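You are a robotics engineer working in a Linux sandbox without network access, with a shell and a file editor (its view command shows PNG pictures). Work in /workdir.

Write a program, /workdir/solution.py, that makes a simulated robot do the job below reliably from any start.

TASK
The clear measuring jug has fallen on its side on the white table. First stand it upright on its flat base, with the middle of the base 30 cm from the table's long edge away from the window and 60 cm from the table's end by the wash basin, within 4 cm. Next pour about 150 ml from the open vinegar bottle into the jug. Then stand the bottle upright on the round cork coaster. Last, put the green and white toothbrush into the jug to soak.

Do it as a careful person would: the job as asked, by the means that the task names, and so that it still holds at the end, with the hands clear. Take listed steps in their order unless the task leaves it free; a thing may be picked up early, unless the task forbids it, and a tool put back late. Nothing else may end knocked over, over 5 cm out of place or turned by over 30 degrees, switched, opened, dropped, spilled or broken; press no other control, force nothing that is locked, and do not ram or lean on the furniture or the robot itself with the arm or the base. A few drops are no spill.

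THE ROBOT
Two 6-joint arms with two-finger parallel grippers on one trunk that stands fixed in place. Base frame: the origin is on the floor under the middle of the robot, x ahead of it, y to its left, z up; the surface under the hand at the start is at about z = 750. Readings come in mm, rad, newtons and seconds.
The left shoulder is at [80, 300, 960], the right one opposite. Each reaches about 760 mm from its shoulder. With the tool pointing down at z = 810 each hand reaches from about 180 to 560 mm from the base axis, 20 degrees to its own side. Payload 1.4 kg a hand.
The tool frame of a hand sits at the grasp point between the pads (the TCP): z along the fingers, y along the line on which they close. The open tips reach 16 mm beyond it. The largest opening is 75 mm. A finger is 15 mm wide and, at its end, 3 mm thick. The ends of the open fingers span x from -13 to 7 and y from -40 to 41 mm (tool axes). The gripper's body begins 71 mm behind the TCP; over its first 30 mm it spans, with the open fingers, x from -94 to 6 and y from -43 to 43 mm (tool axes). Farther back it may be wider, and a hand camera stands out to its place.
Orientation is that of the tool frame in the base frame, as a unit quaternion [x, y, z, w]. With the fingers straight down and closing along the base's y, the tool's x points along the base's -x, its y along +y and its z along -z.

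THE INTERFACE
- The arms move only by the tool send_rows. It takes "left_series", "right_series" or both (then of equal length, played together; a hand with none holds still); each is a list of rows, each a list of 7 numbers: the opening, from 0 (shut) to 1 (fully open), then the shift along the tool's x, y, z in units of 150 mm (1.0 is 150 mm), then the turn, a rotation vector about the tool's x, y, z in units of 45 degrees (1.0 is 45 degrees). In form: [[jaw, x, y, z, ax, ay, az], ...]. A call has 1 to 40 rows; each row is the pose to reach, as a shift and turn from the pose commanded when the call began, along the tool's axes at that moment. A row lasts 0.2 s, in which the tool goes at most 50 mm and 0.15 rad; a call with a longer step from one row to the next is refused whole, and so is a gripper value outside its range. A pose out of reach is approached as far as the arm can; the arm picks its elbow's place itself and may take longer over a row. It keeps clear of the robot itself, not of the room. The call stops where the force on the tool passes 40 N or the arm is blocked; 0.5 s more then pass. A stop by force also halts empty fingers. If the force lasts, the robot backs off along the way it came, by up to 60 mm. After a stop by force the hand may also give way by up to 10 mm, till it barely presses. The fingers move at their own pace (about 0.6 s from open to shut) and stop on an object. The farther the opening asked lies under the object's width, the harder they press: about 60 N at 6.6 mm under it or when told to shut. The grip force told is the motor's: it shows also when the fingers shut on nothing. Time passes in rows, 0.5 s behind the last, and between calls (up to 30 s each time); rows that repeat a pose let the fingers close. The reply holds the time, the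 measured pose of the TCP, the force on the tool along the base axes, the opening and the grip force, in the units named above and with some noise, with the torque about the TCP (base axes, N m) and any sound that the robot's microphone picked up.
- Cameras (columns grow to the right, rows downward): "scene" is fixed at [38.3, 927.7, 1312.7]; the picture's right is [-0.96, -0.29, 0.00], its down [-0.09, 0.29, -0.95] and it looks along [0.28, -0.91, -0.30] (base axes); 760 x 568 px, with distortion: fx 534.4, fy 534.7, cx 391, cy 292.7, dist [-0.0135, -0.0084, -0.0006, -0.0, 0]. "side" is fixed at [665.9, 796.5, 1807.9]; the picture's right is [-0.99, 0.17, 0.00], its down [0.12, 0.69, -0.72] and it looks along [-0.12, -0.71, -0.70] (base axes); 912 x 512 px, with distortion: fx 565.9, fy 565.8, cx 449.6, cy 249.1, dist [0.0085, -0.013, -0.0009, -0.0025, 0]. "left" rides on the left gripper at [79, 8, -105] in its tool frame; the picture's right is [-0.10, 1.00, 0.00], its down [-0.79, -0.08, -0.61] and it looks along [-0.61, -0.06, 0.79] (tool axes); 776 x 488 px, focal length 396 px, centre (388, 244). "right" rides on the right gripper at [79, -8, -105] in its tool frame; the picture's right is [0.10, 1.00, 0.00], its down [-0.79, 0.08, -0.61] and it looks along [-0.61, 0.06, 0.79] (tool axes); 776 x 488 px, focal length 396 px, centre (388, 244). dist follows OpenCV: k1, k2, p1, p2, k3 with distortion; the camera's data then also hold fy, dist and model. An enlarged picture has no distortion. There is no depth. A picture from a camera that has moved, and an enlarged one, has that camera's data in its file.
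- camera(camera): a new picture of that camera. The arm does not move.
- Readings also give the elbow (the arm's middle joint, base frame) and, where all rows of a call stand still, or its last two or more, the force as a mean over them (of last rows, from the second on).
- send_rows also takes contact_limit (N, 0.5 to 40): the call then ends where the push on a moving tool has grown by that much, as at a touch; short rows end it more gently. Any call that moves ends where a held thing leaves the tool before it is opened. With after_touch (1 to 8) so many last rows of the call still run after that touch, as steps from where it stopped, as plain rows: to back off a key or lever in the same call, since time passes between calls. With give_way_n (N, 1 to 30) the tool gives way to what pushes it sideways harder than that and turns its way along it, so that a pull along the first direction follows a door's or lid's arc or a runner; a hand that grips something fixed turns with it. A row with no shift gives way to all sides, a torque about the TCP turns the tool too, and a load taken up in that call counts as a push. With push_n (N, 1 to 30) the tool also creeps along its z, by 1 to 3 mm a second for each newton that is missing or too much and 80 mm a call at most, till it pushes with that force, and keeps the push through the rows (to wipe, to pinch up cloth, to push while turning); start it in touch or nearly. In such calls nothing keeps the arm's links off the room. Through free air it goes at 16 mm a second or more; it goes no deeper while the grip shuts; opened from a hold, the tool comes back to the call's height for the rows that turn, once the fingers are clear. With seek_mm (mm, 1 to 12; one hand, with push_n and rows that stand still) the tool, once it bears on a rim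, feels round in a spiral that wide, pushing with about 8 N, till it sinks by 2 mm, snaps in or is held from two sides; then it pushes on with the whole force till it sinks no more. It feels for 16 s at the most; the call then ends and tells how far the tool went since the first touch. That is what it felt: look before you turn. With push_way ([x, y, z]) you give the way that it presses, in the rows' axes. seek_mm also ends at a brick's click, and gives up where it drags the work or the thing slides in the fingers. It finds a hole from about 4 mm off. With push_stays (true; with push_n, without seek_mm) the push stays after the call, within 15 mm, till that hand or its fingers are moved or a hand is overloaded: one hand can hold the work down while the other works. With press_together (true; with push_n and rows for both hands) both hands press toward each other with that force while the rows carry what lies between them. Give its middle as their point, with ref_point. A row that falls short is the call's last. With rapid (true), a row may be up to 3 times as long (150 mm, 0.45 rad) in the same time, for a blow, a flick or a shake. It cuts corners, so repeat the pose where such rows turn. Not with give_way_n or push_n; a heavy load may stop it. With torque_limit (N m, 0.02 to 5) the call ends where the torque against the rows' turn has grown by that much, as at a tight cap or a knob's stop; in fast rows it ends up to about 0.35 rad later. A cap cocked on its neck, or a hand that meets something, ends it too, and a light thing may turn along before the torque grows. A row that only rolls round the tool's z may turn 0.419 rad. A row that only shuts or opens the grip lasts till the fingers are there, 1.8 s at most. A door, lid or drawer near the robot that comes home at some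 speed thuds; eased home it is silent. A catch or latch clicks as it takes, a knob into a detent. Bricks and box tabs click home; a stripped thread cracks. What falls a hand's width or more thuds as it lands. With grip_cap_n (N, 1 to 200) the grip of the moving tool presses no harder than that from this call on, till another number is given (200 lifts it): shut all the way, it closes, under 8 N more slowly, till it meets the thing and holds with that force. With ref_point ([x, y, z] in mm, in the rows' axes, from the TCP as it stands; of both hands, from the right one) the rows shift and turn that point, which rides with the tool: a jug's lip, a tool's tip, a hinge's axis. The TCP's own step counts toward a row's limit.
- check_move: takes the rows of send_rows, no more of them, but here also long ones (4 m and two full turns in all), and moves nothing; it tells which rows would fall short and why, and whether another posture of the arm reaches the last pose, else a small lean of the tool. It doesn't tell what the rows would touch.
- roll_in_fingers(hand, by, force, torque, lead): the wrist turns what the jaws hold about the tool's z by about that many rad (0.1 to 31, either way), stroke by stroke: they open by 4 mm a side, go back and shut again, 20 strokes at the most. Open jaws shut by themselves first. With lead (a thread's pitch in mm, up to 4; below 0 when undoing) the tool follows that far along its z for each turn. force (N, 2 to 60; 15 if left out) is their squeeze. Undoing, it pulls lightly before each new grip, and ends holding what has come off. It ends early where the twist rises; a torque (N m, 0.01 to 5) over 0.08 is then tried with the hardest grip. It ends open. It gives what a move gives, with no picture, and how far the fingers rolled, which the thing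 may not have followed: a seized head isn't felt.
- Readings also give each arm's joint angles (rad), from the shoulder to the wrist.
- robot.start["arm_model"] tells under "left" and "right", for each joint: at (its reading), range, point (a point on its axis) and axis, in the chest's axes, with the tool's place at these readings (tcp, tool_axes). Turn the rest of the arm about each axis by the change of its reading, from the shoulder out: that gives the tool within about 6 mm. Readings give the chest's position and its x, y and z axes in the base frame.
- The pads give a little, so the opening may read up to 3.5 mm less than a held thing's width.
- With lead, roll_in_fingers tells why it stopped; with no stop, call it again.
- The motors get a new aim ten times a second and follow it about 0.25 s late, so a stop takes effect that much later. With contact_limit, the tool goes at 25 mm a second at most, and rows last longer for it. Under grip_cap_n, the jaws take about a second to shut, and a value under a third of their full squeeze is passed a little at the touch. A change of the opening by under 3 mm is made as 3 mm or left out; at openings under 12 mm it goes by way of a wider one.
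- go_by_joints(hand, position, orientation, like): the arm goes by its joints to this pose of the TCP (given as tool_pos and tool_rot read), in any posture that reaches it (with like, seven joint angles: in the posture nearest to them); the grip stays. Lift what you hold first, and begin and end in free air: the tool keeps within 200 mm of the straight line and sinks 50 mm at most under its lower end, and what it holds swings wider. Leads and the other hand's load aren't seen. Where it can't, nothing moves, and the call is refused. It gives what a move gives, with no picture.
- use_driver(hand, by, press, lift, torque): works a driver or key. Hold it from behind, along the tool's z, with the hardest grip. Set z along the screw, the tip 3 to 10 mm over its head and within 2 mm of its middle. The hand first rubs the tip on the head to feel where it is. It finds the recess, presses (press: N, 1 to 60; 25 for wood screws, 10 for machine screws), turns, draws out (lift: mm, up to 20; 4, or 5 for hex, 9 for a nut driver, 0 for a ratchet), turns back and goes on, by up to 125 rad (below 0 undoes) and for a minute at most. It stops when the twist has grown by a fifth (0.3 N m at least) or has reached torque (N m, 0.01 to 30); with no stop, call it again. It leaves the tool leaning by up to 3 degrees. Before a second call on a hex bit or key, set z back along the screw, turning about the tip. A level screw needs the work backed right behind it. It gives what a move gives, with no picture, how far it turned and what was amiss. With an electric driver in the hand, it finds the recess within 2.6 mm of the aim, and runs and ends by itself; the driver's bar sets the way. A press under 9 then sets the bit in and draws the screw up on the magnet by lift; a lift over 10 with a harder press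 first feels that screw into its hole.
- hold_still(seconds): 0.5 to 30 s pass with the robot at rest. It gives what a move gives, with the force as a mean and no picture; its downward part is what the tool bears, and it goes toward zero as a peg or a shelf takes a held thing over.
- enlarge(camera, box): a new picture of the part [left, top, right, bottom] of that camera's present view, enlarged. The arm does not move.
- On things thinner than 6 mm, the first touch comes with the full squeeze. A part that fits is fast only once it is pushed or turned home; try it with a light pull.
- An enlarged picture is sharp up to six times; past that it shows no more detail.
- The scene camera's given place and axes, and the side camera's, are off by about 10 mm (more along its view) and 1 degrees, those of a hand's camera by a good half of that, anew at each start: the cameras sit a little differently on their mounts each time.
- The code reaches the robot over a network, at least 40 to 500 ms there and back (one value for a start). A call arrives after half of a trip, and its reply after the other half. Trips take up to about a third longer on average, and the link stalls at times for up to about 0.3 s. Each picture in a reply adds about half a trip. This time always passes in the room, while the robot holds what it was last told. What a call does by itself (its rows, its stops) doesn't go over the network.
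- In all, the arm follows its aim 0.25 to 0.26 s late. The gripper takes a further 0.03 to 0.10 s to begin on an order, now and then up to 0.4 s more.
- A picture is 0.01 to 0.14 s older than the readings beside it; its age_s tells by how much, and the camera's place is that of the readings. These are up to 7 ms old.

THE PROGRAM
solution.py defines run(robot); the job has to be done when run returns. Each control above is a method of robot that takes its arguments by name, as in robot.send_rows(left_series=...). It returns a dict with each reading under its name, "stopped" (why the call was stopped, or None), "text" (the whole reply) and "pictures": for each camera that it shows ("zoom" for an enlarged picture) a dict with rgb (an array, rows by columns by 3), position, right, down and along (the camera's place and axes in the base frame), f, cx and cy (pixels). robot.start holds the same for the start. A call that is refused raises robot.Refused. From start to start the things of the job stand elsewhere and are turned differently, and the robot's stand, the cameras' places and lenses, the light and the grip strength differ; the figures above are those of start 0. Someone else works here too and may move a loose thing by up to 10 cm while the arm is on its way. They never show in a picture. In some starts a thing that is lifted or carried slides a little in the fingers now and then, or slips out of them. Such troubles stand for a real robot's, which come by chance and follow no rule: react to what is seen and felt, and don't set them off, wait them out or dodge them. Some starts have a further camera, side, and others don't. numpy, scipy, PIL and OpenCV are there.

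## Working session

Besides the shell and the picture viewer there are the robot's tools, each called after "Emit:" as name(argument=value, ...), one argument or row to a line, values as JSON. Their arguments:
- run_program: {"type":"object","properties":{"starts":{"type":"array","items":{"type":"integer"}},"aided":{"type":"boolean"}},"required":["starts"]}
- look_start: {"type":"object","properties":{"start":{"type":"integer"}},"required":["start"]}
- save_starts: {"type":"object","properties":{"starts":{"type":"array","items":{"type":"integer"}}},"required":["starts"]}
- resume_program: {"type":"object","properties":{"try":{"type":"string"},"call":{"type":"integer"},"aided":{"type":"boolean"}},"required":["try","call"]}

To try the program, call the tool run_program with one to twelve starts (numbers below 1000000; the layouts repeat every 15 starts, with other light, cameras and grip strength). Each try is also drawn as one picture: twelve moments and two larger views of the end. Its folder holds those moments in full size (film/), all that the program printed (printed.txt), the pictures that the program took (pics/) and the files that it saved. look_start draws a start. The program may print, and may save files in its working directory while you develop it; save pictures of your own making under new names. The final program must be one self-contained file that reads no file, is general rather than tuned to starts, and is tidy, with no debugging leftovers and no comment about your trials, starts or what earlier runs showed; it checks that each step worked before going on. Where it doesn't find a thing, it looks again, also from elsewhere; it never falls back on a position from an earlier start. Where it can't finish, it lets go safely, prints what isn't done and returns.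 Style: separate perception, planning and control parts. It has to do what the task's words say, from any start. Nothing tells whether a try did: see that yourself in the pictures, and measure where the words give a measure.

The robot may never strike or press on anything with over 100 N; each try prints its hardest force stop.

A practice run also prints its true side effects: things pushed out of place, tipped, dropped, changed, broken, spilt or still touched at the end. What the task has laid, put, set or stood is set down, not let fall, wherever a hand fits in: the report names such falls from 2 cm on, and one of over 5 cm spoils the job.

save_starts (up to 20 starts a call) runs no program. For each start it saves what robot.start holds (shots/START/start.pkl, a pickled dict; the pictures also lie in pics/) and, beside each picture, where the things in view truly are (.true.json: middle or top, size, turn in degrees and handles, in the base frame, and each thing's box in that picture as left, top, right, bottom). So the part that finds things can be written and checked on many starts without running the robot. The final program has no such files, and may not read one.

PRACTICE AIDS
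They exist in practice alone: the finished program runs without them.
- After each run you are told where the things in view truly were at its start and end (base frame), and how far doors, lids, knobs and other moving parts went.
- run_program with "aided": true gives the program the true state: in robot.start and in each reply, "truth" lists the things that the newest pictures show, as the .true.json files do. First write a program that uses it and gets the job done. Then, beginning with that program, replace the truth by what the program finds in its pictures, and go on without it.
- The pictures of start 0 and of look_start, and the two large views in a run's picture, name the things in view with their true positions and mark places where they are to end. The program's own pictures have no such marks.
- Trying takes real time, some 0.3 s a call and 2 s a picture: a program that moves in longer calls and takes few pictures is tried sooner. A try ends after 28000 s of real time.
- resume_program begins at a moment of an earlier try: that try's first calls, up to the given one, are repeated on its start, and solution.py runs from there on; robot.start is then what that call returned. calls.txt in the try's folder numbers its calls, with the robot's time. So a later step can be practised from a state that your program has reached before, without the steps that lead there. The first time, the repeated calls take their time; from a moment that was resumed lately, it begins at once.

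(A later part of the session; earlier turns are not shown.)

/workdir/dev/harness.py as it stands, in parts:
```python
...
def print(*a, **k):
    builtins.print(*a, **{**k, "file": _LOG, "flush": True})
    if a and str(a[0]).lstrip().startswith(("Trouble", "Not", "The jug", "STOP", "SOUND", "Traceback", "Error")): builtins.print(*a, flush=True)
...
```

```bash
cd /workdir; cat src/f_run.py; sed -n 1,150p src/a_geometry.py; cat build.sh
```

```text
def run(robot):
    job = Job(robot)
    try:
        job.work()
    except Exception as error:      # whatever went wrong, the hands are still to be emptied and taken clear
        print("Stopped early:", repr(error))
    job.finish()
"""Stand the measuring jug up, pour vinegar into it, put the bottle on the coaster, soak the toothbrush.

Lengths are in mm, angles in rad, poses are 4 x 4 matrices in the base frame.
The parts are: geometry and shapes, perception, planning, control, and the job itself.
"""
import collections
import contextlib
import copy
import functools
import itertools

import cv2
import numpy as np
from scipy.spatial import cKDTree
from scipy.spatial.transform import Rotation

# ======================================================================================
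# Geometry and shapes
# ======================================================================================

TABLE_Z = 750.0
UP = np.array([0.0, 0.0, 1.0])
SIDES = ("left", "right")
JOINTS = [0, 1, 3, 4, 5, 6]          # the third of the seven readings is a fixed joint
STIFFNESS = np.array([80, 80, 80, 10, 10, 10.0])      # of the joints, in N m per rad
MAX_OPENING = 75.0
FROM_LONG_EDGE, FROM_END, AMOUNT_ML = 300.0, 600.0, 150.0


def unit(v):
    v = np.asarray(v, float)
    return v / (np.linalg.norm(v, axis=-1, keepdims=True) + 1e-12)


def turn(vector):
    """Rotation matrices of rotation vectors."""
    vector = np.asarray(vector, float)
    return Rotation.from_rotvec(vector.reshape(-1, 3)).as_matrix().reshape(vector.shape + (3,))


def turn_of(matrix):
    """Rotation vectors of rotation matrices or poses."""
    return Rotation.from_matrix(matrix[..., :3, :3].reshape(-1, 3, 3)).as_rotvec().reshape(matrix.shape[:-2] + (3,))


def about(axis, angle):
    """Rotation matrices about the x (0), y (1) or z (2) axis."""
    angle = np.asarray(angle, float)
    i, j = (axis + 1) % 3, (axis + 2) % 3
    R = np.zeros(angle.shape + (3, 3))
    R[..., axis, axis] = 1
    R[..., i, i] = R[..., j, j] = np.cos(angle)
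    R[..., j, i] = np.sin(angle)
    R[..., i, j] = -np.sin(angle)
    return R


def pose(R=np.eye(3), p=(0, 0, 0)):
    R, p = np.asarray(R, float), np.asarray(p, float)
    T = np.zeros(np.broadcast_shapes(R.shape[:-2], p.shape[:-1]) + (4, 4))
    T[..., :3, :3], T[..., :3, 3], T[..., 3, 3] = R, p, 1
    return T


def shift(p):
    return pose(p=p)


def inverse(T):
    R = np.swapaxes(T[..., :3, :3], -1, -2)
    return pose(R, -(R @ T[..., :3, 3:])[..., 0])


def apply(T, points):
    """Points (..., n, 3) moved by poses (..., 4, 4)."""
    return np.asarray(points, float) @ np.swapaxes(T[..., :3, :3], -1, -2) + T[..., None, :3, 3]


def tool_axes(z, y):
    """The tool's orientation with the fingers along z, closing along y."""
    z, y = np.broadcast_arrays(unit(z), unit(y))
    return np.stack([np.cross(y, z), y, z], -1)


def heading(angle):
    angle = np.asarray(angle, float)
    return np.stack([np.cos(angle), np.sin(angle), np.zeros_like(angle)], -1)


def between(A, B, count):
    """Poses on the straight way from A to B, both included."""
    s = np.linspace(0, 1, count)[:, None]
    R = A[:3, :3] @ turn(s * turn_of(inverse(A) @ B))
    return pose(R, A[:3, 3] + s * (B[:3, 3] - A[:3, 3]))


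def tilt_of(T):
    return np.arccos(np.clip(T[..., 2, 2], -1, 1))


def is_upright(T):
    return tilt_of(T) < 0.3


def distance(A, B):
    return np.linalg.norm(A[..., :3, 3] - B[..., :3, 3], axis=-1)


def circle(radius, z, count=24):
    return heading(np.linspace(0, 2 * np.pi, count, endpoint=False)) * radius + [0, 0, z]


def lathe(heights, radii, step):
    """Points about one step apart on a surface of revolution."""
    levels = np.linspace(heights[0], heights[-1], int((heights[-1] - heights[0]) / step) + 2)
    rings = [(np.interp(z, heights, radii), z) for z in levels]
    return np.vstack([circle(r, z, max(4, int(2 * np.pi * r / step) + 1)) for r, z in rings])


class Jug:
    """Frame: origin in the middle of the base, z toward the mouth, x toward the handle."""
    HEIGHT, BASE_RADIUS, RIM_RADIUS, WALL, FLOOR, SPOUT = 145.0, 50.0, 60.0, 1.8, 4.7, 12.0
    TAPER = (RIM_RADIUS - BASE_RADIUS) / HEIGHT
    SCALE = (-1.9, 15.2, 31.6, 47.2), (0, 125, 250, 375)        # the marks' heights over the floor, and their ml
    HANDLE = np.array([[58, 0, 129], [78, 0, 130], [91, 0, 126], [96, 0, 112], [93, 0, 70], [90, 0, 28.0]])
    HANDLE_HALF = np.array([4.5, 9.0, 4.5])

    @classmethod
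    def radius(cls, z):
        return cls.BASE_RADIUS + cls.TAPER * z

    @classmethod
    def points(cls, step=8.0):
        body = lathe([0, cls.HEIGHT], [cls.BASE_RADIUS, cls.RIM_RADIUS], step)
        bar = np.vstack([np.linspace(a, b, int(np.linalg.norm(b - a) / step) + 2)
                         for a, b in zip(cls.HANDLE[:-1], cls.HANDLE[1:])])
        side = [0, cls.HANDLE_HALF[1], 0]
        return np.vstack([body, bar + side, bar - side, [[-cls.RIM_RADIUS - cls.SPOUT, 0, cls.HEIGHT]]])


class Bottle:
    """Frame: origin in the middle of the base, z toward the mouth."""
    HEIGHTS, RADII = [0, 130, 143, 180, 200, 233], [33, 33, 31, 18, 15, 15]
    HEIGHT, RADIUS, RING_Z, RING_RADIUS, LIP_RADIUS, LABEL = 233.0, 32.7, 214.0, 16.0, 13.0, (16.0, 123.0)

    @classmethod
    def points(cls, step=8.0):
        return lathe(cls.HEIGHTS, cls.RADII, step)


#!/bin/sh
cd /workdir
SRC="src/a_geometry.py src/b_perception.py src/b_things.py src/b_vinegar.py src/c_planning.py src/c_plans.py src/d_control.py src/e_job.py"
if [ "$1" = final ]; then cat $SRC src/f_run.py | grep -v "# DEBUG" > solution.py; else cat $SRC $1 > solution.py; fi
python3 -m py_compile solution.py; date
```

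```bash
cd /workdir; ./build.sh final; awk 'length>120' solution.py | wc -l; grep -c DEBUG solution.py; cp solution.py dev/final_v3.py; diff dev/final_v2.py solution.py
```

```text
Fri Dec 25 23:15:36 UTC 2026
0
0
1198a1199,1201
>         if len(self.hand) > self.own:       # what is carried stays near the straight way, and is not swung high or wide
>             places = self.kinematics.forward(np.vstack([start, goal, via]))[:, :3, 3]
>             length += segment_distance(places[2:], *places[:2]) / 40
1403,1404c1406,1407
< def brush_grasps():
<     """Grips across the handle near its end, the fingers slanted toward the head."""
---
> def brush_grasps(places=(-62,), slants=(-15, -7, 0, 12, 24, 36)):
>     """Grips across the handle, as far from its end as the jug's depth allows, the fingers slanted toward the head."""
1406c1409
<     for x, way, slant in itertools.product((-84, -72), (1, -1), np.radians([-15, 0, 12, 24, 36])):
---
>     for x, way, slant in itertools.product(places, (1, -1), np.radians(slants)):
1649c1652
<     grasps = np.concatenate([shift([x, 0, 0]) @ brush_grasps() for x in (0, 40, 90)])
---
>     grasps = brush_grasps((-62, -38, -14, 10), np.arange(-45, 46, 15))
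```

Emit:
run_program(
  starts=[105,108,115,125,109],
)

```text
start 105: the program ran to its end; ended at 536 s after 232 calls; force stops 0; side effects: none; picture: runs/040_start105/film.png
truly, at the start (base frame, mm): measuring jug middle [423.0, -133.0, 798.0], turned -81.0 degrees; white table top [720.0, -90.0, 750.0], turned -90.0 degrees; vinegar bottle middle [300.0, 162.0, 866.0], turned -118.0 degrees; coaster middle [383.0, 290.0, 753.0], turned -91.0 degrees; old toothbrush middle [299.0, -124.0, 758.0], turned 55.0 degrees; spray bottle trigger middle [400.0, -358.0, 975.0], turned to -0.0 degrees (shut 0.0, open 20.0); spray bottle middle [435.0, -370.0, 885.0], turned -20.0 degrees; lid middle [250.0, 270.0, 759.0], turned -90.0 degrees; dry dropping middle [611.0, 328.0, 752.0], turned -35.0 degrees; blue cold water paddle middle [750.0, 348.0, 950.0], turned to -0.0 degrees (shut 0.0, open 20.0); red hot water paddle middle [754.0, 451.0, 950.0], turned to -0.0 degrees (shut 0.0, open 20.0); drip tray grille middle [782.0, 402.0, 778.0], turned -92.0 degrees; drip tray middle [782.0, 402.0, 768.0], turned -92.0 degrees; bar of soap middle [649.0, -70.0, 765.0], turned -90.0 degrees
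truly, at the end (base frame, mm): measuring jug middle [517.0, 45.0, 822.0], turned -20.0 degrees; white table top [720.0, -90.0, 750.0], turned -90.0 degrees; vinegar bottle middle [384.0, 292.0, 872.0], turned -157.0 degrees; coaster middle [384.0, 292.0, 753.0], turned -91.0 degrees; old toothbrush middle [507.0, 42.0, 838.0], turned 118.0 degrees; spray bottle trigger middle [400.0, -358.0, 975.0], turned to -0.0 degrees (shut 0.0, open 20.0); spray bottle middle [435.0, -370.0, 885.0], turned -20.0 degrees; lid middle [250.0, 270.0, 759.0], turned -90.0 degrees
truly, parts that move: spray bottle trigger turns from 0 (shut) to 20 (open) degrees: -0 at the start, -0 to -0 on the way, -0 at the end; blue cold water paddle turns from 0 (shut) to 20 (open) degrees: -0 at the start, -0 to -0 on the way, -0 at the end; red hot water paddle turns from 0 (shut) to 20 (open) degrees: -0 at the start, -0 to -0 on the way, -0 at the end
The jug holds about 145 ml.

start 108: the program ran to its end; ended at 610 s after 254 calls; force stops 0; side effects: none; picture: runs/040_start108/film.png
truly, at the start (base frame, mm): measuring jug middle [375.0, -128.0, 798.0], turned -82.0 degrees; white table top [670.0, -90.0, 750.0], turned -90.0 degrees; vinegar bottle middle [310.0, 162.0, 866.0], turned 109.0 degrees; coaster middle [460.0, 278.0, 753.0], turned 171.0 degrees; old toothbrush middle [382.0, -175.0, 758.0], turned 6.0 degrees; spray bottle middle [465.0, -321.0, 885.0], turned -20.0 degrees; lid middle [280.0, 319.0, 759.0], turned -90.0 degrees; dry dropping middle [561.0, 328.0, 752.0], turned -35.0 degrees; bar of soap middle [599.0, -70.0, 765.0], turned -90.0 degrees; blue cold water paddle middle [700.0, 348.0, 950.0], turned to -0.0 degrees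 (shut 0.0, open 20.0); dry dropping middle [600.0, -24.0, 751.0], turned -110.0 degrees; red hot water paddle middle [704.0, 451.0, 950.0], turned to -0.0 degrees (shut 0.0, open 20.0); drip tray grille middle [732.0, 402.0, 778.0], turned -92.0 degrees; drip tray middle [732.0, 402.0, 768.0], turned -92.0 degrees
truly, at the end (base frame, mm): measuring jug middle [465.0, 37.0, 822.0], turned -48.0 degrees; white table top [670.0, -90.0, 750.0], turned -90.0 degrees; vinegar bottle middle [463.0, 275.0, 872.0], turned 128.0 degrees; coaster middle [464.0, 279.0, 753.0], turned 171.0 degrees; old toothbrush middle [446.0, 40.0, 835.0], turned 42.0 degrees; spray bottle trigger middle [430.0, -309.0, 975.0], turned to -0.0 degrees (shut 0.0, open 20.0); spray bottle middle [465.0, -321.0, 885.0], turned -20.0 degrees; lid middle [280.0, 319.0, 759.0], turned -90.0 degrees
truly, parts that move: blue cold water paddle turns from 0 (shut) to 20 (open) degrees: -0 at the start, -0 to -0 on the way, -0 at the end; red hot water paddle turns from 0 (shut) to 20 (open) degrees: -0 at the start, -0 to -0 on the way, -0 at the end; spray bottle trigger turns from 0 (shut) to 20 (open) degrees: -0 at the start, -0 to -0 on the way, -0 at the end
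The jug holds about 146 ml.

start 115: the program ran to its end; ended at 628 s after 248 calls; force stops 0; side effects: none; picture: runs/040_start115/film.png
truly, at the start (base frame, mm): measuring jug middle [423.0, -83.0, 798.0], turned -81.0 degrees; white table top [720.0, -40.0, 750.0], turned -90.0 degrees; vinegar bottle middle [384.0, 249.0, 866.0], turned -108.0 degrees; coaster middle [254.0, 475.0, 753.0], turned 111.0 degrees; old toothbrush middle [266.0, -56.0, 758.0], turned 43.0 degrees; spray bottle middle [410.0, -320.0, 885.0], turned -20.0 degrees; spray bottle trigger middle [375.0, -308.0, 975.0], turned to -0.0 degrees (shut 0.0, open 20.0); blue cold water paddle middle [750.0, 398.0, 950.0], turned to -0.0 degrees (shut 0.0, open 20.0); lid middle [225.0, 320.0, 759.0], turned -90.0 degrees; red hot water paddle middle [754.0, 501.0, 950.0], turned to -0.0 degrees (shut 0.0, open 20.0); drip tray grille middle [782.0, 452.0, 778.0], turned -92.0 degrees; dry dropping middle [650.0, 26.0, 751.0], turned -110.0 degrees; drip tray middle [782.0, 452.0, 768.0], turned -92.0 degrees; bar of soap middle [649.0, -20.0, 765.0], turned -90.0 degrees; grey and yellow cloth middle [873.0, 173.0, 761.0], its own corners [[791.0, 240.0, 753.0], [742.0, 245.0, 753.0], [850.0, 278.0, 753.0], [782.0, 205.0, 758.0]], 32% lying open; water dispenser middle [890.0, 447.0, 942.0], turned -92.0 degrees
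truly, at the end (base frame, mm): measuring jug middle [513.0, 89.0, 822.0], turned -51.0 degrees; vinegar bottle middle [254.0, 467.0, 872.0], turned -79.0 degrees; coaster middle [255.0, 475.0, 753.0], turned 111.0 degrees; old toothbrush middle [513.0, 106.0, 838.0], turned -165.0 degrees; spray bottle trigger middle [375.0, -308.0, 975.0], turned to -0.0 degrees (shut 0.0, open 20.0); spray bottle middle [410.0, -320.0, 885.0], turned -20.0 degrees
truly, parts that move: spray bottle trigger turns from 0 (shut) to 20 (open) degrees: -0 at the start, -0 to -0 on the way, -0 at the end; blue cold water paddle turns from 0 (shut) to 20 (open) degrees: -0 at the start, -0 to -0 on the way, -0 at the end; red hot water paddle turns from 0 (shut) to 20 (open) degrees: -0 at the start, -0 to -0 on the way, -0 at the end
Trouble: the brush is no longer where it was
The jug holds about 157 ml.

start 125: the program ran to its end; ended at 538 s after 228 calls; force stops 0; side effects: none; picture: runs/040_start125/film.png
truly, at the start (base frame, mm): measuring jug middle [473.0, -183.0, 798.0], turned -81.0 degrees; white table top [770.0, -140.0, 750.0], turned -90.0 degrees; vinegar bottle middle [382.0, 142.0, 866.0], turned 14.0 degrees; coaster middle [441.0, 279.0, 753.0], turned 55.0 degrees; old toothbrush middle [364.0, -400.0, 758.0], turned 114.0 degrees; spray bottle middle [485.0, -420.0, 885.0], turned -20.0 degrees; lid middle [299.0, 220.0, 759.0], turned -90.0 degrees; dry dropping middle [661.0, 278.0, 752.0], turned -35.0 degrees; bar of soap middle [699.0, -120.0, 765.0], turned -90.0 degrees; blue cold water paddle middle [800.0, 298.0, 950.0], turned to -0.0 degrees (shut 0.0, open 20.0); red hot water paddle middle [804.0, 401.0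, 950.0], turned to -0.0 degrees (shut 0.0, open 20.0)
truly, at the end (base frame, mm): measuring jug middle [560.0, -13.0, 822.0], turned -59.0 degrees; white table top [770.0, -140.0, 750.0], turned -90.0 degrees; vinegar bottle middle [446.0, 275.0, 872.0], turned 44.0 degrees; coaster middle [447.0, 279.0, 753.0], turned 54.0 degrees; old toothbrush middle [561.0, 4.0, 838.0], turned -158.0 degrees; spray bottle middle [485.0, -420.0, 885.0], turned -20.0 degrees; lid middle [299.0, 220.0, 759.0], turned -90.0 degrees
truly, parts that move: blue cold water paddle turns from 0 (shut) to 20 (open) degrees: -0 at the start, -0 to -0 on the way, -0 at the end; red hot water paddle turns from 0 (shut) to 20 (open) degrees: -0 at the start, -0 to -0 on the way, -0 at the end; spray bottle trigger turns from 0 (shut) to 20 (open) degrees: -0 at the start, -0 to -0 on the way, -0 at the end
The jug holds about 144 ml.

start 109: the program ran to its end; ended at 550 s after 223 calls; force stops 0; side effects: none; picture: runs/040_start109/film.png
truly, at the start (base frame, mm): measuring jug middle [423.0, -83.0, 798.0], turned -81.0 degrees; white table top [720.0, -40.0, 750.0], turned -90.0 degrees; vinegar bottle middle [446.0, 303.0, 866.0], turned -60.0 degrees; coaster middle [535.0, 468.0, 753.0], turned -92.0 degrees; old toothbrush middle [269.0, -183.0, 758.0], turned 80.0 degrees; spray bottle middle [515.0, -246.0, 885.0], turned -20.0 degrees; spray bottle trigger middle [480.0, -234.0, 975.0], turned to -0.0 degrees (shut 0.0, open 20.0); lid middle [330.0, 394.0, 759.0], turned -90.0 degrees; dry dropping middle [611.0, 378.0, 752.0], turned -35.0 degrees; dispenser plug middle [670.0, -575.0, 930.0], turned 180.0 degrees; bar of soap middle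 [649.0, -20.0, 765.0], turned -90.0 degrees
truly, at the end (base frame, mm): measuring jug middle [511.0, 105.0, 822.0], turned 34.0 degrees; white table top [720.0, -40.0, 750.0], turned -90.0 degrees; vinegar bottle middle [535.0, 467.0, 872.0], turned -47.0 degrees; coaster middle [535.0, 469.0, 753.0], turned -92.0 degrees; old toothbrush middle [486.0, 99.0, 835.0], turned -47.0 degrees; spray bottle trigger middle [480.0, -234.0, 975.0], turned to -0.0 degrees (shut 0.0, open 20.0); spray bottle middle [515.0, -246.0, 885.0], turned -20.0 degrees
truly, parts that move: spray bottle trigger turns from 0 (shut) to 20 (open) degrees: -0 at the start, -0 to -0 on the way, -0 at the end; blue cold water paddle turns from 0 (shut) to 20 (open) degrees: -0 at the start, -0 to -0 on the way, -0 at the end; red hot water paddle turns from 0 (shut) to 20 (open) degrees: -0 at the start, -0 to -0 on the way, -0 at the end
The jug holds about 150 ml.
```

```bash
cd /workdir; cat > dev/ends.py <<'E'
import sys,cv2,numpy as np
ims=[]
for r in sys.argv[1:]:
    im=cv2.imread(f'runs/{r}/film.png')[600:1000,50:590].copy(); cv2.putText(im,r,(5,20),0,0.7,(0,255,255),2); ims.append(im)
while len(ims)%3: ims.append(np.zeros_like(ims[0]))
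cv2.imwrite('view/b.png',np.vstack([np.hstack(ims[i:i+3]) for i in range(0,len(ims),3)]))
E
cat > dev/last.py <<'E'
import sys,os,cv2,numpy as np
ims=[]
for r in sys.argv[1:]:
    P=sorted(p for p in os.listdir(f'runs/{r}/pics') if p.endswith('.png') and 'zoom' not in p)
    for p in P[-4:-2]+P[-1:]:
        im=cv2.imread(f'runs/{r}/pics/{p}'); im=cv2.convertScaleAbs(im,alpha=min(2.0,150/max(1,np.median(im)))); im=cv2.resize(im,(543,342),interpolation=cv2.INTER_AREA)
        cv2.putText(im,r[-3:]+' '+p,(5,20),0,0.6,(0,255,255),2); ims.append(im)
cv2.imwrite('view/a.png',np.vstack([np.hstack(ims[i:i+3]) for i in range(0,len(ims),3)]))
E
python3 dev/last.py 040_start{105,108,115,125,109}; python3 - <<'E'
import numpy as np
for n,m,yaw,t in [(105,(517,45),-20,(720,-90)),(108,(465,37),-48,(670,-90)),(115,(513,89),-51,(720,-40)),(125,(560,-13),-59,(770,-140)),(109,(511,105),34,(720,-40))]:
    b=np.array(m)-14.5*np.array([np.cos(np.radians(yaw)),np.sin(np.radians(yaw))]); print(n,np.round(b-np.array(t)-[-220,140],1))
E
```

```text
105 [ 3.4 -0. ]
108 [ 5.3 -2.2]
115 [3.9 0.3]
125 [ 2.5 -0.6]
109 [-1.  -3.1]
```

View /workdir/view/a.png

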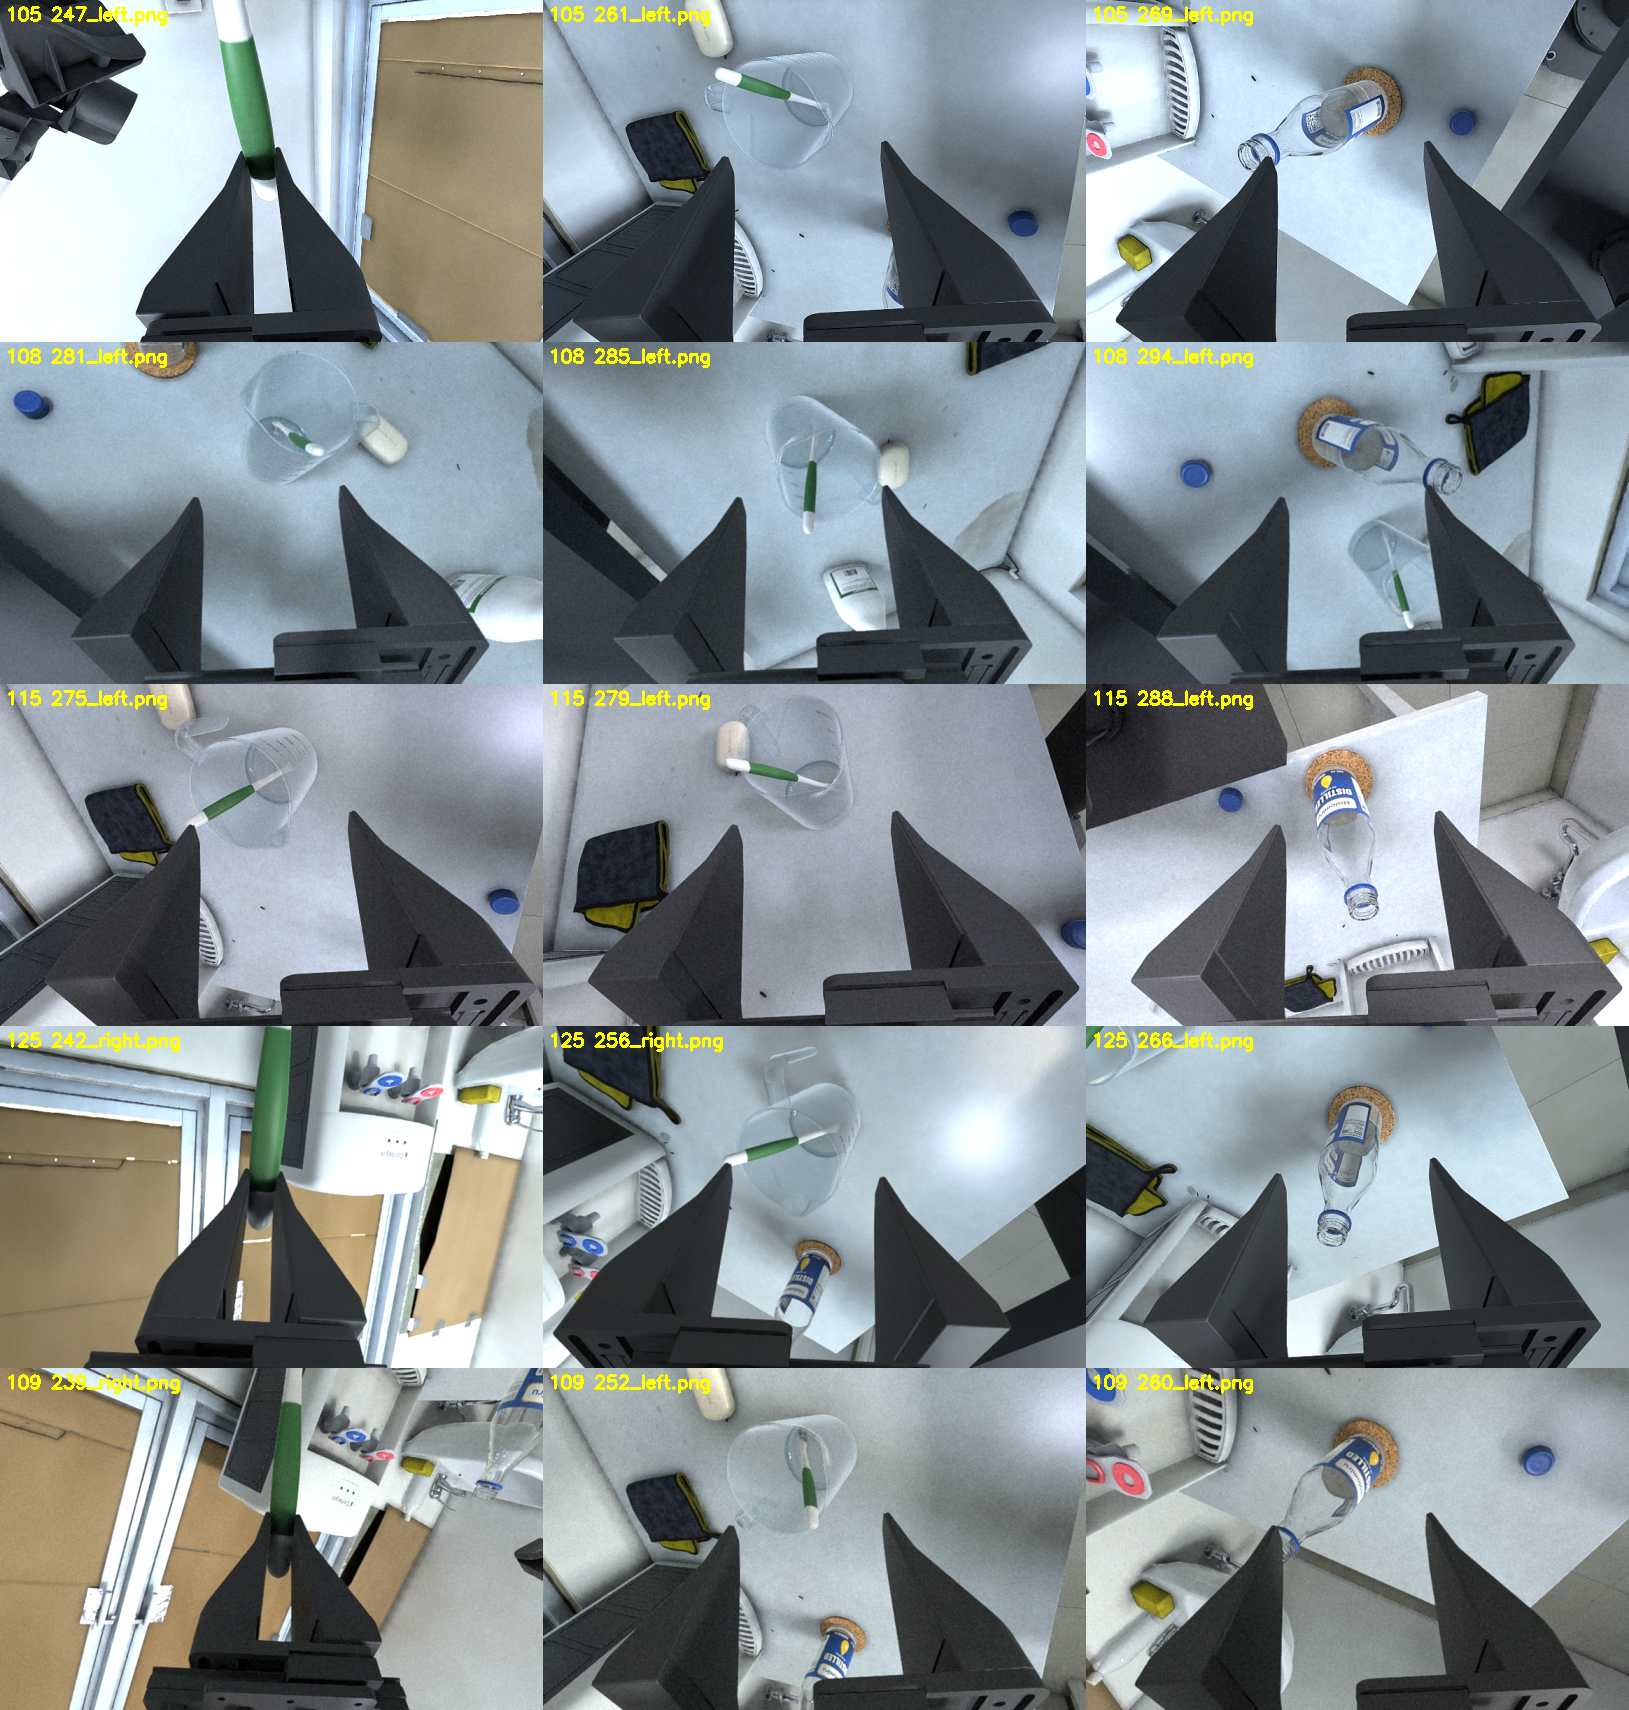

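```bash
cd /workdir; cat > dev/lev.py <<'E'
import sys,os,cv2,numpy as np
ims=[]
for r in sys.argv[1:]:
    p=sorted(p for p in os.listdir(f'runs/{r}/pics') if p.endswith('.png') and 'zoom' in p)[-1]
    im=cv2.imread(f'runs/{r}/pics/{p}'); h,w=im.shape[:2]; im=im[:,int(w*0.17):int(w*0.83)]
    g=im.astype(np.float32); m=np.median(g); im=np.clip((g-m)*2.2+150,0,255).astype(np.uint8); im=cv2.resize(im,(540,515),interpolation=cv2.INTER_AREA)
    cv2.putText(im,r[-3:]+' '+p,(5,20),0,0.6,(0,255,255),2); ims.append(im)
while len(ims)%3: ims.append(np.zeros_like(ims[0]))
cv2.imwrite('view/b.png',np.vstack([np.hstack(ims[i:i+3]) for i in range(0,len(ims),3)]))
E
python3 dev/lev.py 040_start{105,108,115,125,109}
```

```text
(no output)
```

View /workdir/view/b.png

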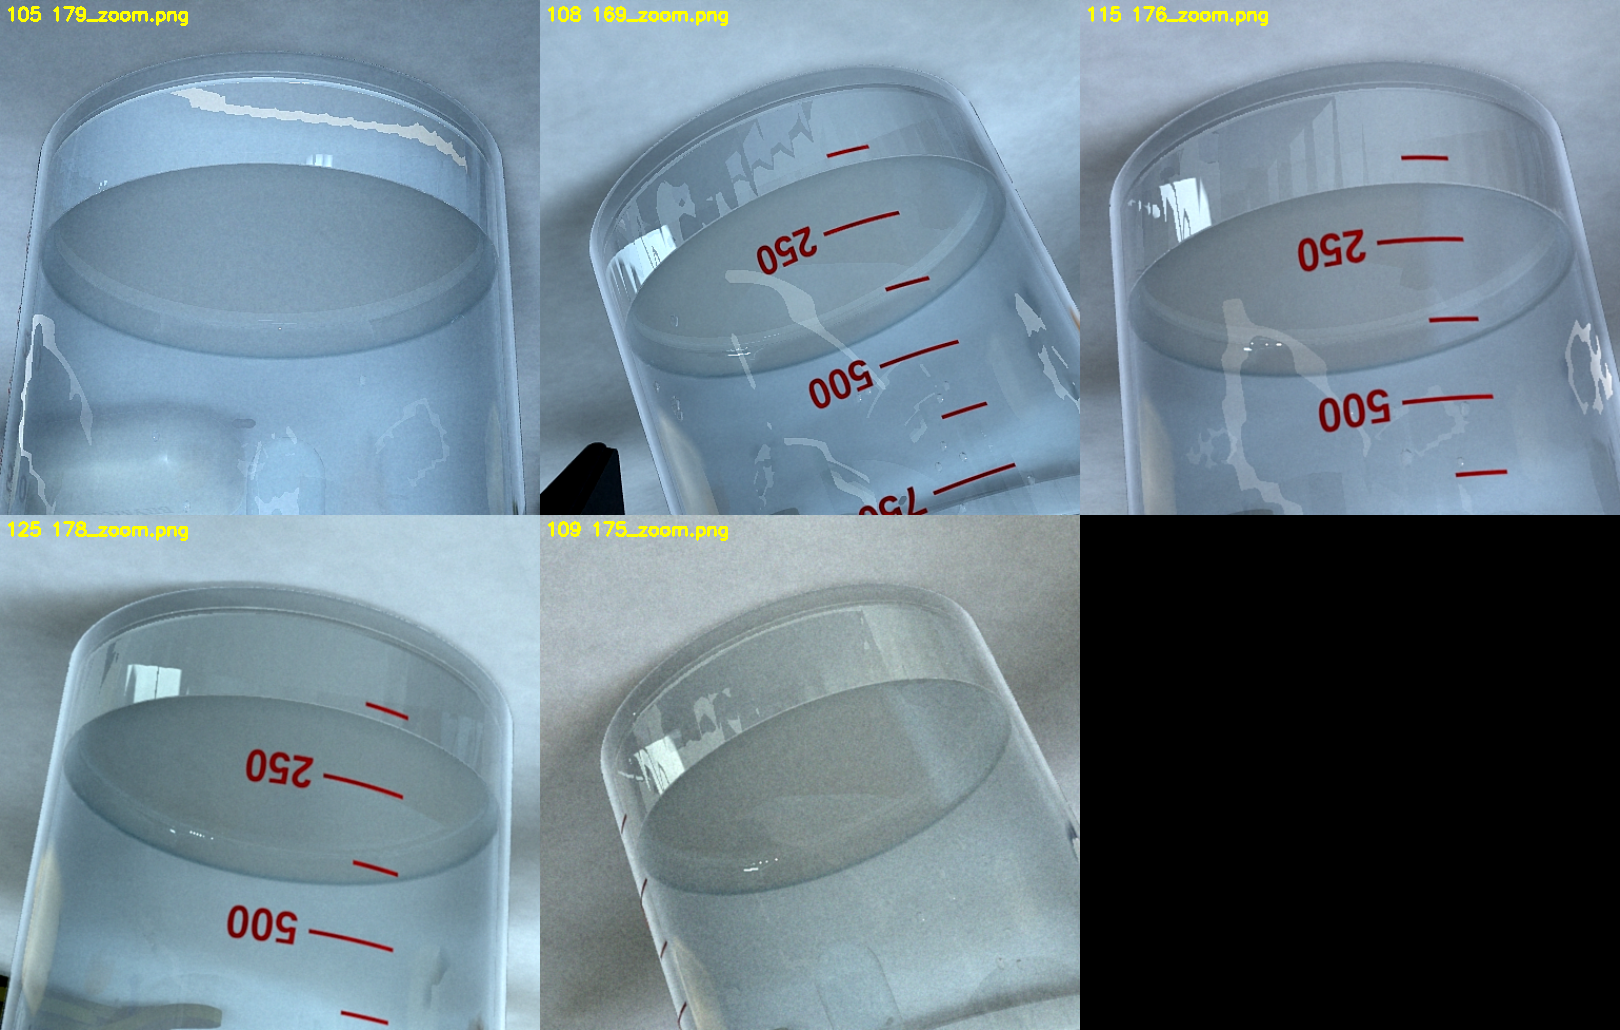

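Emit:
run_program(
  starts=[106,107,116,117,118],
)

```text
start 106: the program ran to its end; ended at 559 s after 226 calls; force stops 0; side effects: none; picture: runs/041_start106/film.png
truly, at the start (base frame, mm): measuring jug middle [466.0, -180.0, 803.0], turned -88.0 degrees; white table top [770.0, -140.0, 750.0], turned -90.0 degrees; vinegar bottle middle [405.0, 126.0, 866.0], turned 117.0 degrees; coaster middle [455.0, 314.0, 753.0], turned -161.0 degrees; old toothbrush middle [394.0, -237.0, 758.0], turned -99.0 degrees; lid middle [414.0, 220.0, 759.0], turned -90.0 degrees; spray bottle middle [600.0, -420.0, 885.0], turned -20.0 degrees; dry dropping middle [661.0, 278.0, 752.0], turned -35.0 degrees; bar of soap middle [699.0, -120.0, 765.0], turned -90.0 degrees; blue cold water paddle middle [800.0, 298.0, 950.0], turned to -0.0 degrees (shut 0.0, open 20.0); red hot water paddle middle [804.0, 401.0, 950.0], turned to -0.0 degrees (shut 0.0, open 20.0)
truly, at the end (base frame, mm): measuring jug middle [560.0, -15.0, 822.0], turned -61.0 degrees; white table top [770.0, -140.0, 750.0], turned -90.0 degrees; vinegar bottle middle [453.0, 305.0, 872.0], turned 148.0 degrees; coaster middle [458.0, 314.0, 753.0], turned -162.0 degrees; old toothbrush middle [562.0, 1.0, 838.0], turned -162.0 degrees; spray bottle trigger middle [565.0, -408.0, 975.0], turned to -0.0 degrees (shut 0.0, open 20.0)
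truly, parts that move: blue cold water paddle turns from 0 (shut) to 20 (open) degrees: -0 at the start, -0 to -0 on the way, -0 at the end; red hot water paddle turns from 0 (shut) to 20 (open) degrees: -0 at the start, -0 to -0 on the way, -0 at the end; spray bottle trigger turns from 0 (shut) to 20 (open) degrees: -0 at the start, -0 to -0 on the way, -0 at the end
The jug holds about 156 ml.

start 107: the program ran to its end; ended at 782 s after 331 calls; force stops 0; side effects: none; picture: runs/041_start107/film.png
truly, at the start (base frame, mm): measuring jug middle [423.0, -133.0, 798.0], turned -81.0 degrees; white table top [720.0, -90.0, 750.0], turned -90.0 degrees; vinegar bottle middle [527.0, 193.0, 866.0], turned 83.0 degrees; coaster middle [482.0, 493.0, 753.0], turned -82.0 degrees; old toothbrush middle [288.0, -209.0, 758.0], turned -63.0 degrees; lid middle [330.0, 323.0, 759.0], turned -90.0 degrees; spray bottle trigger middle [480.0, -305.0, 975.0], turned to -0.0 degrees (shut 0.0, open 20.0); spray bottle middle [515.0, -317.0, 885.0], turned -20.0 degrees; dry dropping middle [611.0, 328.0, 752.0], turned -35.0 degrees; blue cold water paddle middle [750.0, 348.0, 950.0], turned to -0.0 degrees (shut 0.0, open 20.0); red hot water paddle middle [754.0, 451.0, 950.0], turned to -0.0 degrees (shut 0.0, open 20.0); drip tray grille middle [782.0, 402.0, 778.0], turned -92.0 degrees; drip tray middle [782.0, 402.0, 768.0], turned -92.0 degrees; bar of soap middle [649.0, -70.0, 765.0], turned -90.0 degrees
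truly, at the end (base frame, mm): measuring jug middle [515.0, 50.0, 822.0], turned -1.0 degrees; white table top [720.0, -90.0, 750.0], turned -90.0 degrees; vinegar bottle middle [488.0, 500.0, 872.0], turned 138.0 degrees; coaster middle [483.0, 493.0, 753.0], turned -82.0 degrees; old toothbrush middle [504.0, 59.0, 838.0], turned -116.0 degrees; spray bottle trigger middle [480.0, -305.0, 975.0], turned to -0.0 degrees (shut 0.0, open 20.0); spray bottle middle [515.0, -317.0, 885.0], turned -20.0 degrees; lid middle [330.0, 323.0, 759.0], turned -90.0 degrees
truly, parts that move: spray bottle trigger turns from 0 (shut) to 20 (open) degrees: -0 at the start, -0 to -0 on the way, -0 at the end; blue cold water paddle turns from 0 (shut) to 20 (open) degrees: -0 at the start, -0 to -0 on the way, -0 at the end; red hot water paddle turns from 0 (shut) to 20 (open) degrees: -0 at the start, -0 to -0 on the way, -0 at the end
Trouble: the jug is no longer where it was
The jug holds about 151 ml.

start 116: the program ran to its end; ended at 532 s after 228 calls; force stops 0; side effects: none; picture: runs/041_start116/film.png
truly, at the start (base frame, mm): measuring jug middle [473.0, -83.0, 798.0], turned -81.0 degrees; white table top [770.0, -40.0, 750.0], turned -90.0 degrees; vinegar bottle middle [609.0, 269.0, 866.0], turned 9.0 degrees; coaster middle [554.0, 427.0, 753.0], turned 107.0 degrees; old toothbrush middle [428.0, -261.0, 758.0], turned -98.0 degrees; lid middle [461.0, 320.0, 759.0], turned -90.0 degrees; spray bottle trigger middle [611.0, -308.0, 975.0], turned to -0.0 degrees (shut 0.0, open 20.0); spray bottle middle [646.0, -320.0, 885.0], turned -20.0 degrees; dry dropping middle [661.0, 378.0, 752.0], turned -35.0 degrees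; blue cold water paddle middle [800.0, 398.0, 950.0], turned to -0.0 degrees (shut 0.0, open 20.0); dispenser plug middle [720.0, -575.0, 930.0], turned 180.0 degrees; bar of soap middle [699.0, -20.0, 765.0], turned -90.0 degrees
truly, at the end (base frame, mm): measuring jug middle [563.0, 104.0, 822.0], turned 19.0 degrees; white table top [770.0, -40.0, 750.0], turned -90.0 degrees; vinegar bottle middle [555.0, 423.0, 872.0], turned 40.0 degrees; coaster middle [557.0, 427.0, 753.0], turned 107.0 degrees; old toothbrush middle [553.0, 109.0, 838.0], turned -121.0 degrees; spray bottle trigger middle [611.0, -308.0, 975.0], turned to -0.0 degrees (shut 0.0, open 20.0)
truly, parts that move: spray bottle trigger turns from 0 (shut) to 20 (open) degrees: -0 at the start, -0 to -0 on the way, -0 at the end; blue cold water paddle turns from 0 (shut) to 20 (open) degrees: -0 at the start, -0 to -0 on the way, -0 at the end; red hot water paddle turns from 0 (shut) to 20 (open) degrees: -0 at the start, -0 to -0 on the way, -0 at the end
The jug holds about 146 ml.

start 117: the program ran to its end; ended at 527 s after 231 calls; force stops 0; side effects: none; picture: runs/041_start117/film.png
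truly, at the start (base frame, mm): measuring jug middle [423.0, -183.0, 798.0], turned -81.0 degrees; white table top [720.0, -140.0, 750.0], turned -90.0 degrees; vinegar bottle middle [547.0, 166.0, 866.0], turned -8.0 degrees; coaster middle [541.0, 314.0, 753.0], turned 1.0 degrees; old toothbrush middle [263.0, -388.0, 758.0], turned 79.0 degrees; lid middle [364.0, 220.0, 759.0], turned -90.0 degrees; spray bottle middle [549.0, -420.0, 885.0], turned -20.0 degrees; dry dropping middle [611.0, 278.0, 752.0], turned -35.0 degrees; bar of soap middle [649.0, -120.0, 765.0], turned -90.0 degrees; blue cold water paddle middle [750.0, 298.0, 950.0], turned to -0.0 degrees (shut 0.0, open 20.0); red hot water paddle middle [754.0, 401.0, 950.0], turned to -0.0 degrees (shut 0.0, open 20.0); drip tray grille middle [782.0, 352.0, 778.0], turned -92.0 degrees; drip tray middle [782.0, 352.0, 768.0], turned -92.0 degrees
truly, at the end (base frame, mm): measuring jug middle [512.0, 5.0, 822.0], turned 22.0 degrees; white table top [720.0, -140.0, 750.0], turned -90.0 degrees; vinegar bottle middle [537.0, 309.0, 872.0], turned 16.0 degrees; coaster middle [541.0, 314.0, 753.0], turned 1.0 degrees; old toothbrush middle [500.0, 9.0, 838.0], turned -102.0 degrees; spray bottle trigger middle [514.0, -408.0, 975.0], turned to -0.0 degrees (shut 0.0, open 20.0); lid middle [364.0, 220.0, 759.0], turned -90.0 degrees; spray bottle middle [549.0, -420.0, 885.0], turned -20.0 degrees
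truly, parts that move: blue cold water paddle turns from 0 (shut) to 20 (open) degrees: -0 at the start, -0 to -0 on the way, -0 at the end; red hot water paddle turns from 0 (shut) to 20 (open) degrees: -0 at the start, -0 to -0 on the way, -0 at the end; spray bottle trigger turns from 0 (shut) to 20 (open) degrees: -0 at the start, -0 to -0 on the way, -0 at the end
The jug holds about 151 ml.

start 118: the program ran to its end; ended at 645 s after 271 calls; force stops 0; side effects: none; picture: runs/041_start118/film.png
truly, at the start (base frame, mm): measuring jug middle [471.0, -181.0, 798.0], turned -89.0 degrees; white table top [770.0, -140.0, 750.0], turned -90.0 degrees; vinegar bottle middle [345.0, 112.0, 866.0], turned -177.0 degrees; coaster middle [389.0, 331.0, 753.0], turned 74.0 degrees; old toothbrush middle [417.0, -303.0, 758.0], turned -28.0 degrees; lid middle [342.0, 220.0, 759.0], turned -90.0 degrees; spray bottle trigger middle [492.0, -408.0, 975.0], turned to -0.0 degrees (shut 0.0, open 20.0); spray bottle middle [527.0, -420.0, 885.0], turned -20.0 degrees; dry dropping middle [661.0, 278.0, 752.0], turned -35.0 degrees; bar of soap middle [699.0, -120.0, 765.0], turned -90.0 degrees; blue cold water paddle middle [800.0, 298.0, 950.0], turned to -0.0 degrees (shut 0.0, open 20.0); red hot water paddle middle [804.0, 401.0, 950.0], turned to -0.0 degrees (shut 0.0, open 20.0)
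truly, at the end (base frame, mm): measuring jug middle [560.0, -10.0, 822.0], turned -58.0 degrees; white table top [770.0, -140.0, 750.0], turned -90.0 degrees; vinegar bottle middle [395.0, 323.0, 872.0], turned -54.0 degrees; coaster middle [392.0, 331.0, 753.0], turned 74.0 degrees; old toothbrush middle [562.0, 6.0, 838.0], turned -159.0 degrees; spray bottle trigger middle [492.0, -408.0, 975.0], turned to -0.0 degrees (shut 0.0, open 20.0); spray bottle middle [527.0, -420.0, 885.0], turned -20.0 degrees
truly, parts that move: spray bottle trigger turns from 0 (shut) to 20 (open) degrees: -0 at the start, -0 to -0 on the way, -0 at the end; blue cold water paddle turns from 0 (shut) to 20 (open) degrees: -0 at the start, -0 to -0 on the way, -0 at the end; red hot water paddle turns from 0 (shut) to 20 (open) degrees: -0 at the start, -0 to -0 on the way, -0 at the end
The jug holds about 150 ml.
```

```bash
cd /workdir; python3 dev/last.py 041_start{106,107,116,117,118}; python3 dev/lev.py 041_start{106,107,116,117,118}; python3 - <<'E'
import numpy as np
for n,m,yaw,t in [(106,(560,-15),-61,(770,-140)),(107,(515,50),-1,(720,-90)),(116,(563,104),19,(770,-40)),(117,(512,5),22,(720,-140)),(118,(560,-10),-58,(770,-140))]:
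    b=np.array(m)-14.5*np.array([np.cos(np.radians(yaw)),np.sin(np.radians(yaw))]); print(n,np.round(b-np.array(t)-[-220,140],1))
E
cmp solution.py dev/final_v3.py && echo same
```

```text
106 [ 3.  -2.3]
107 [0.5 0.3]
116 [-0.7 -0.7]
117 [-1.4 -0.4]
118 [2.3 2.3]
same
```

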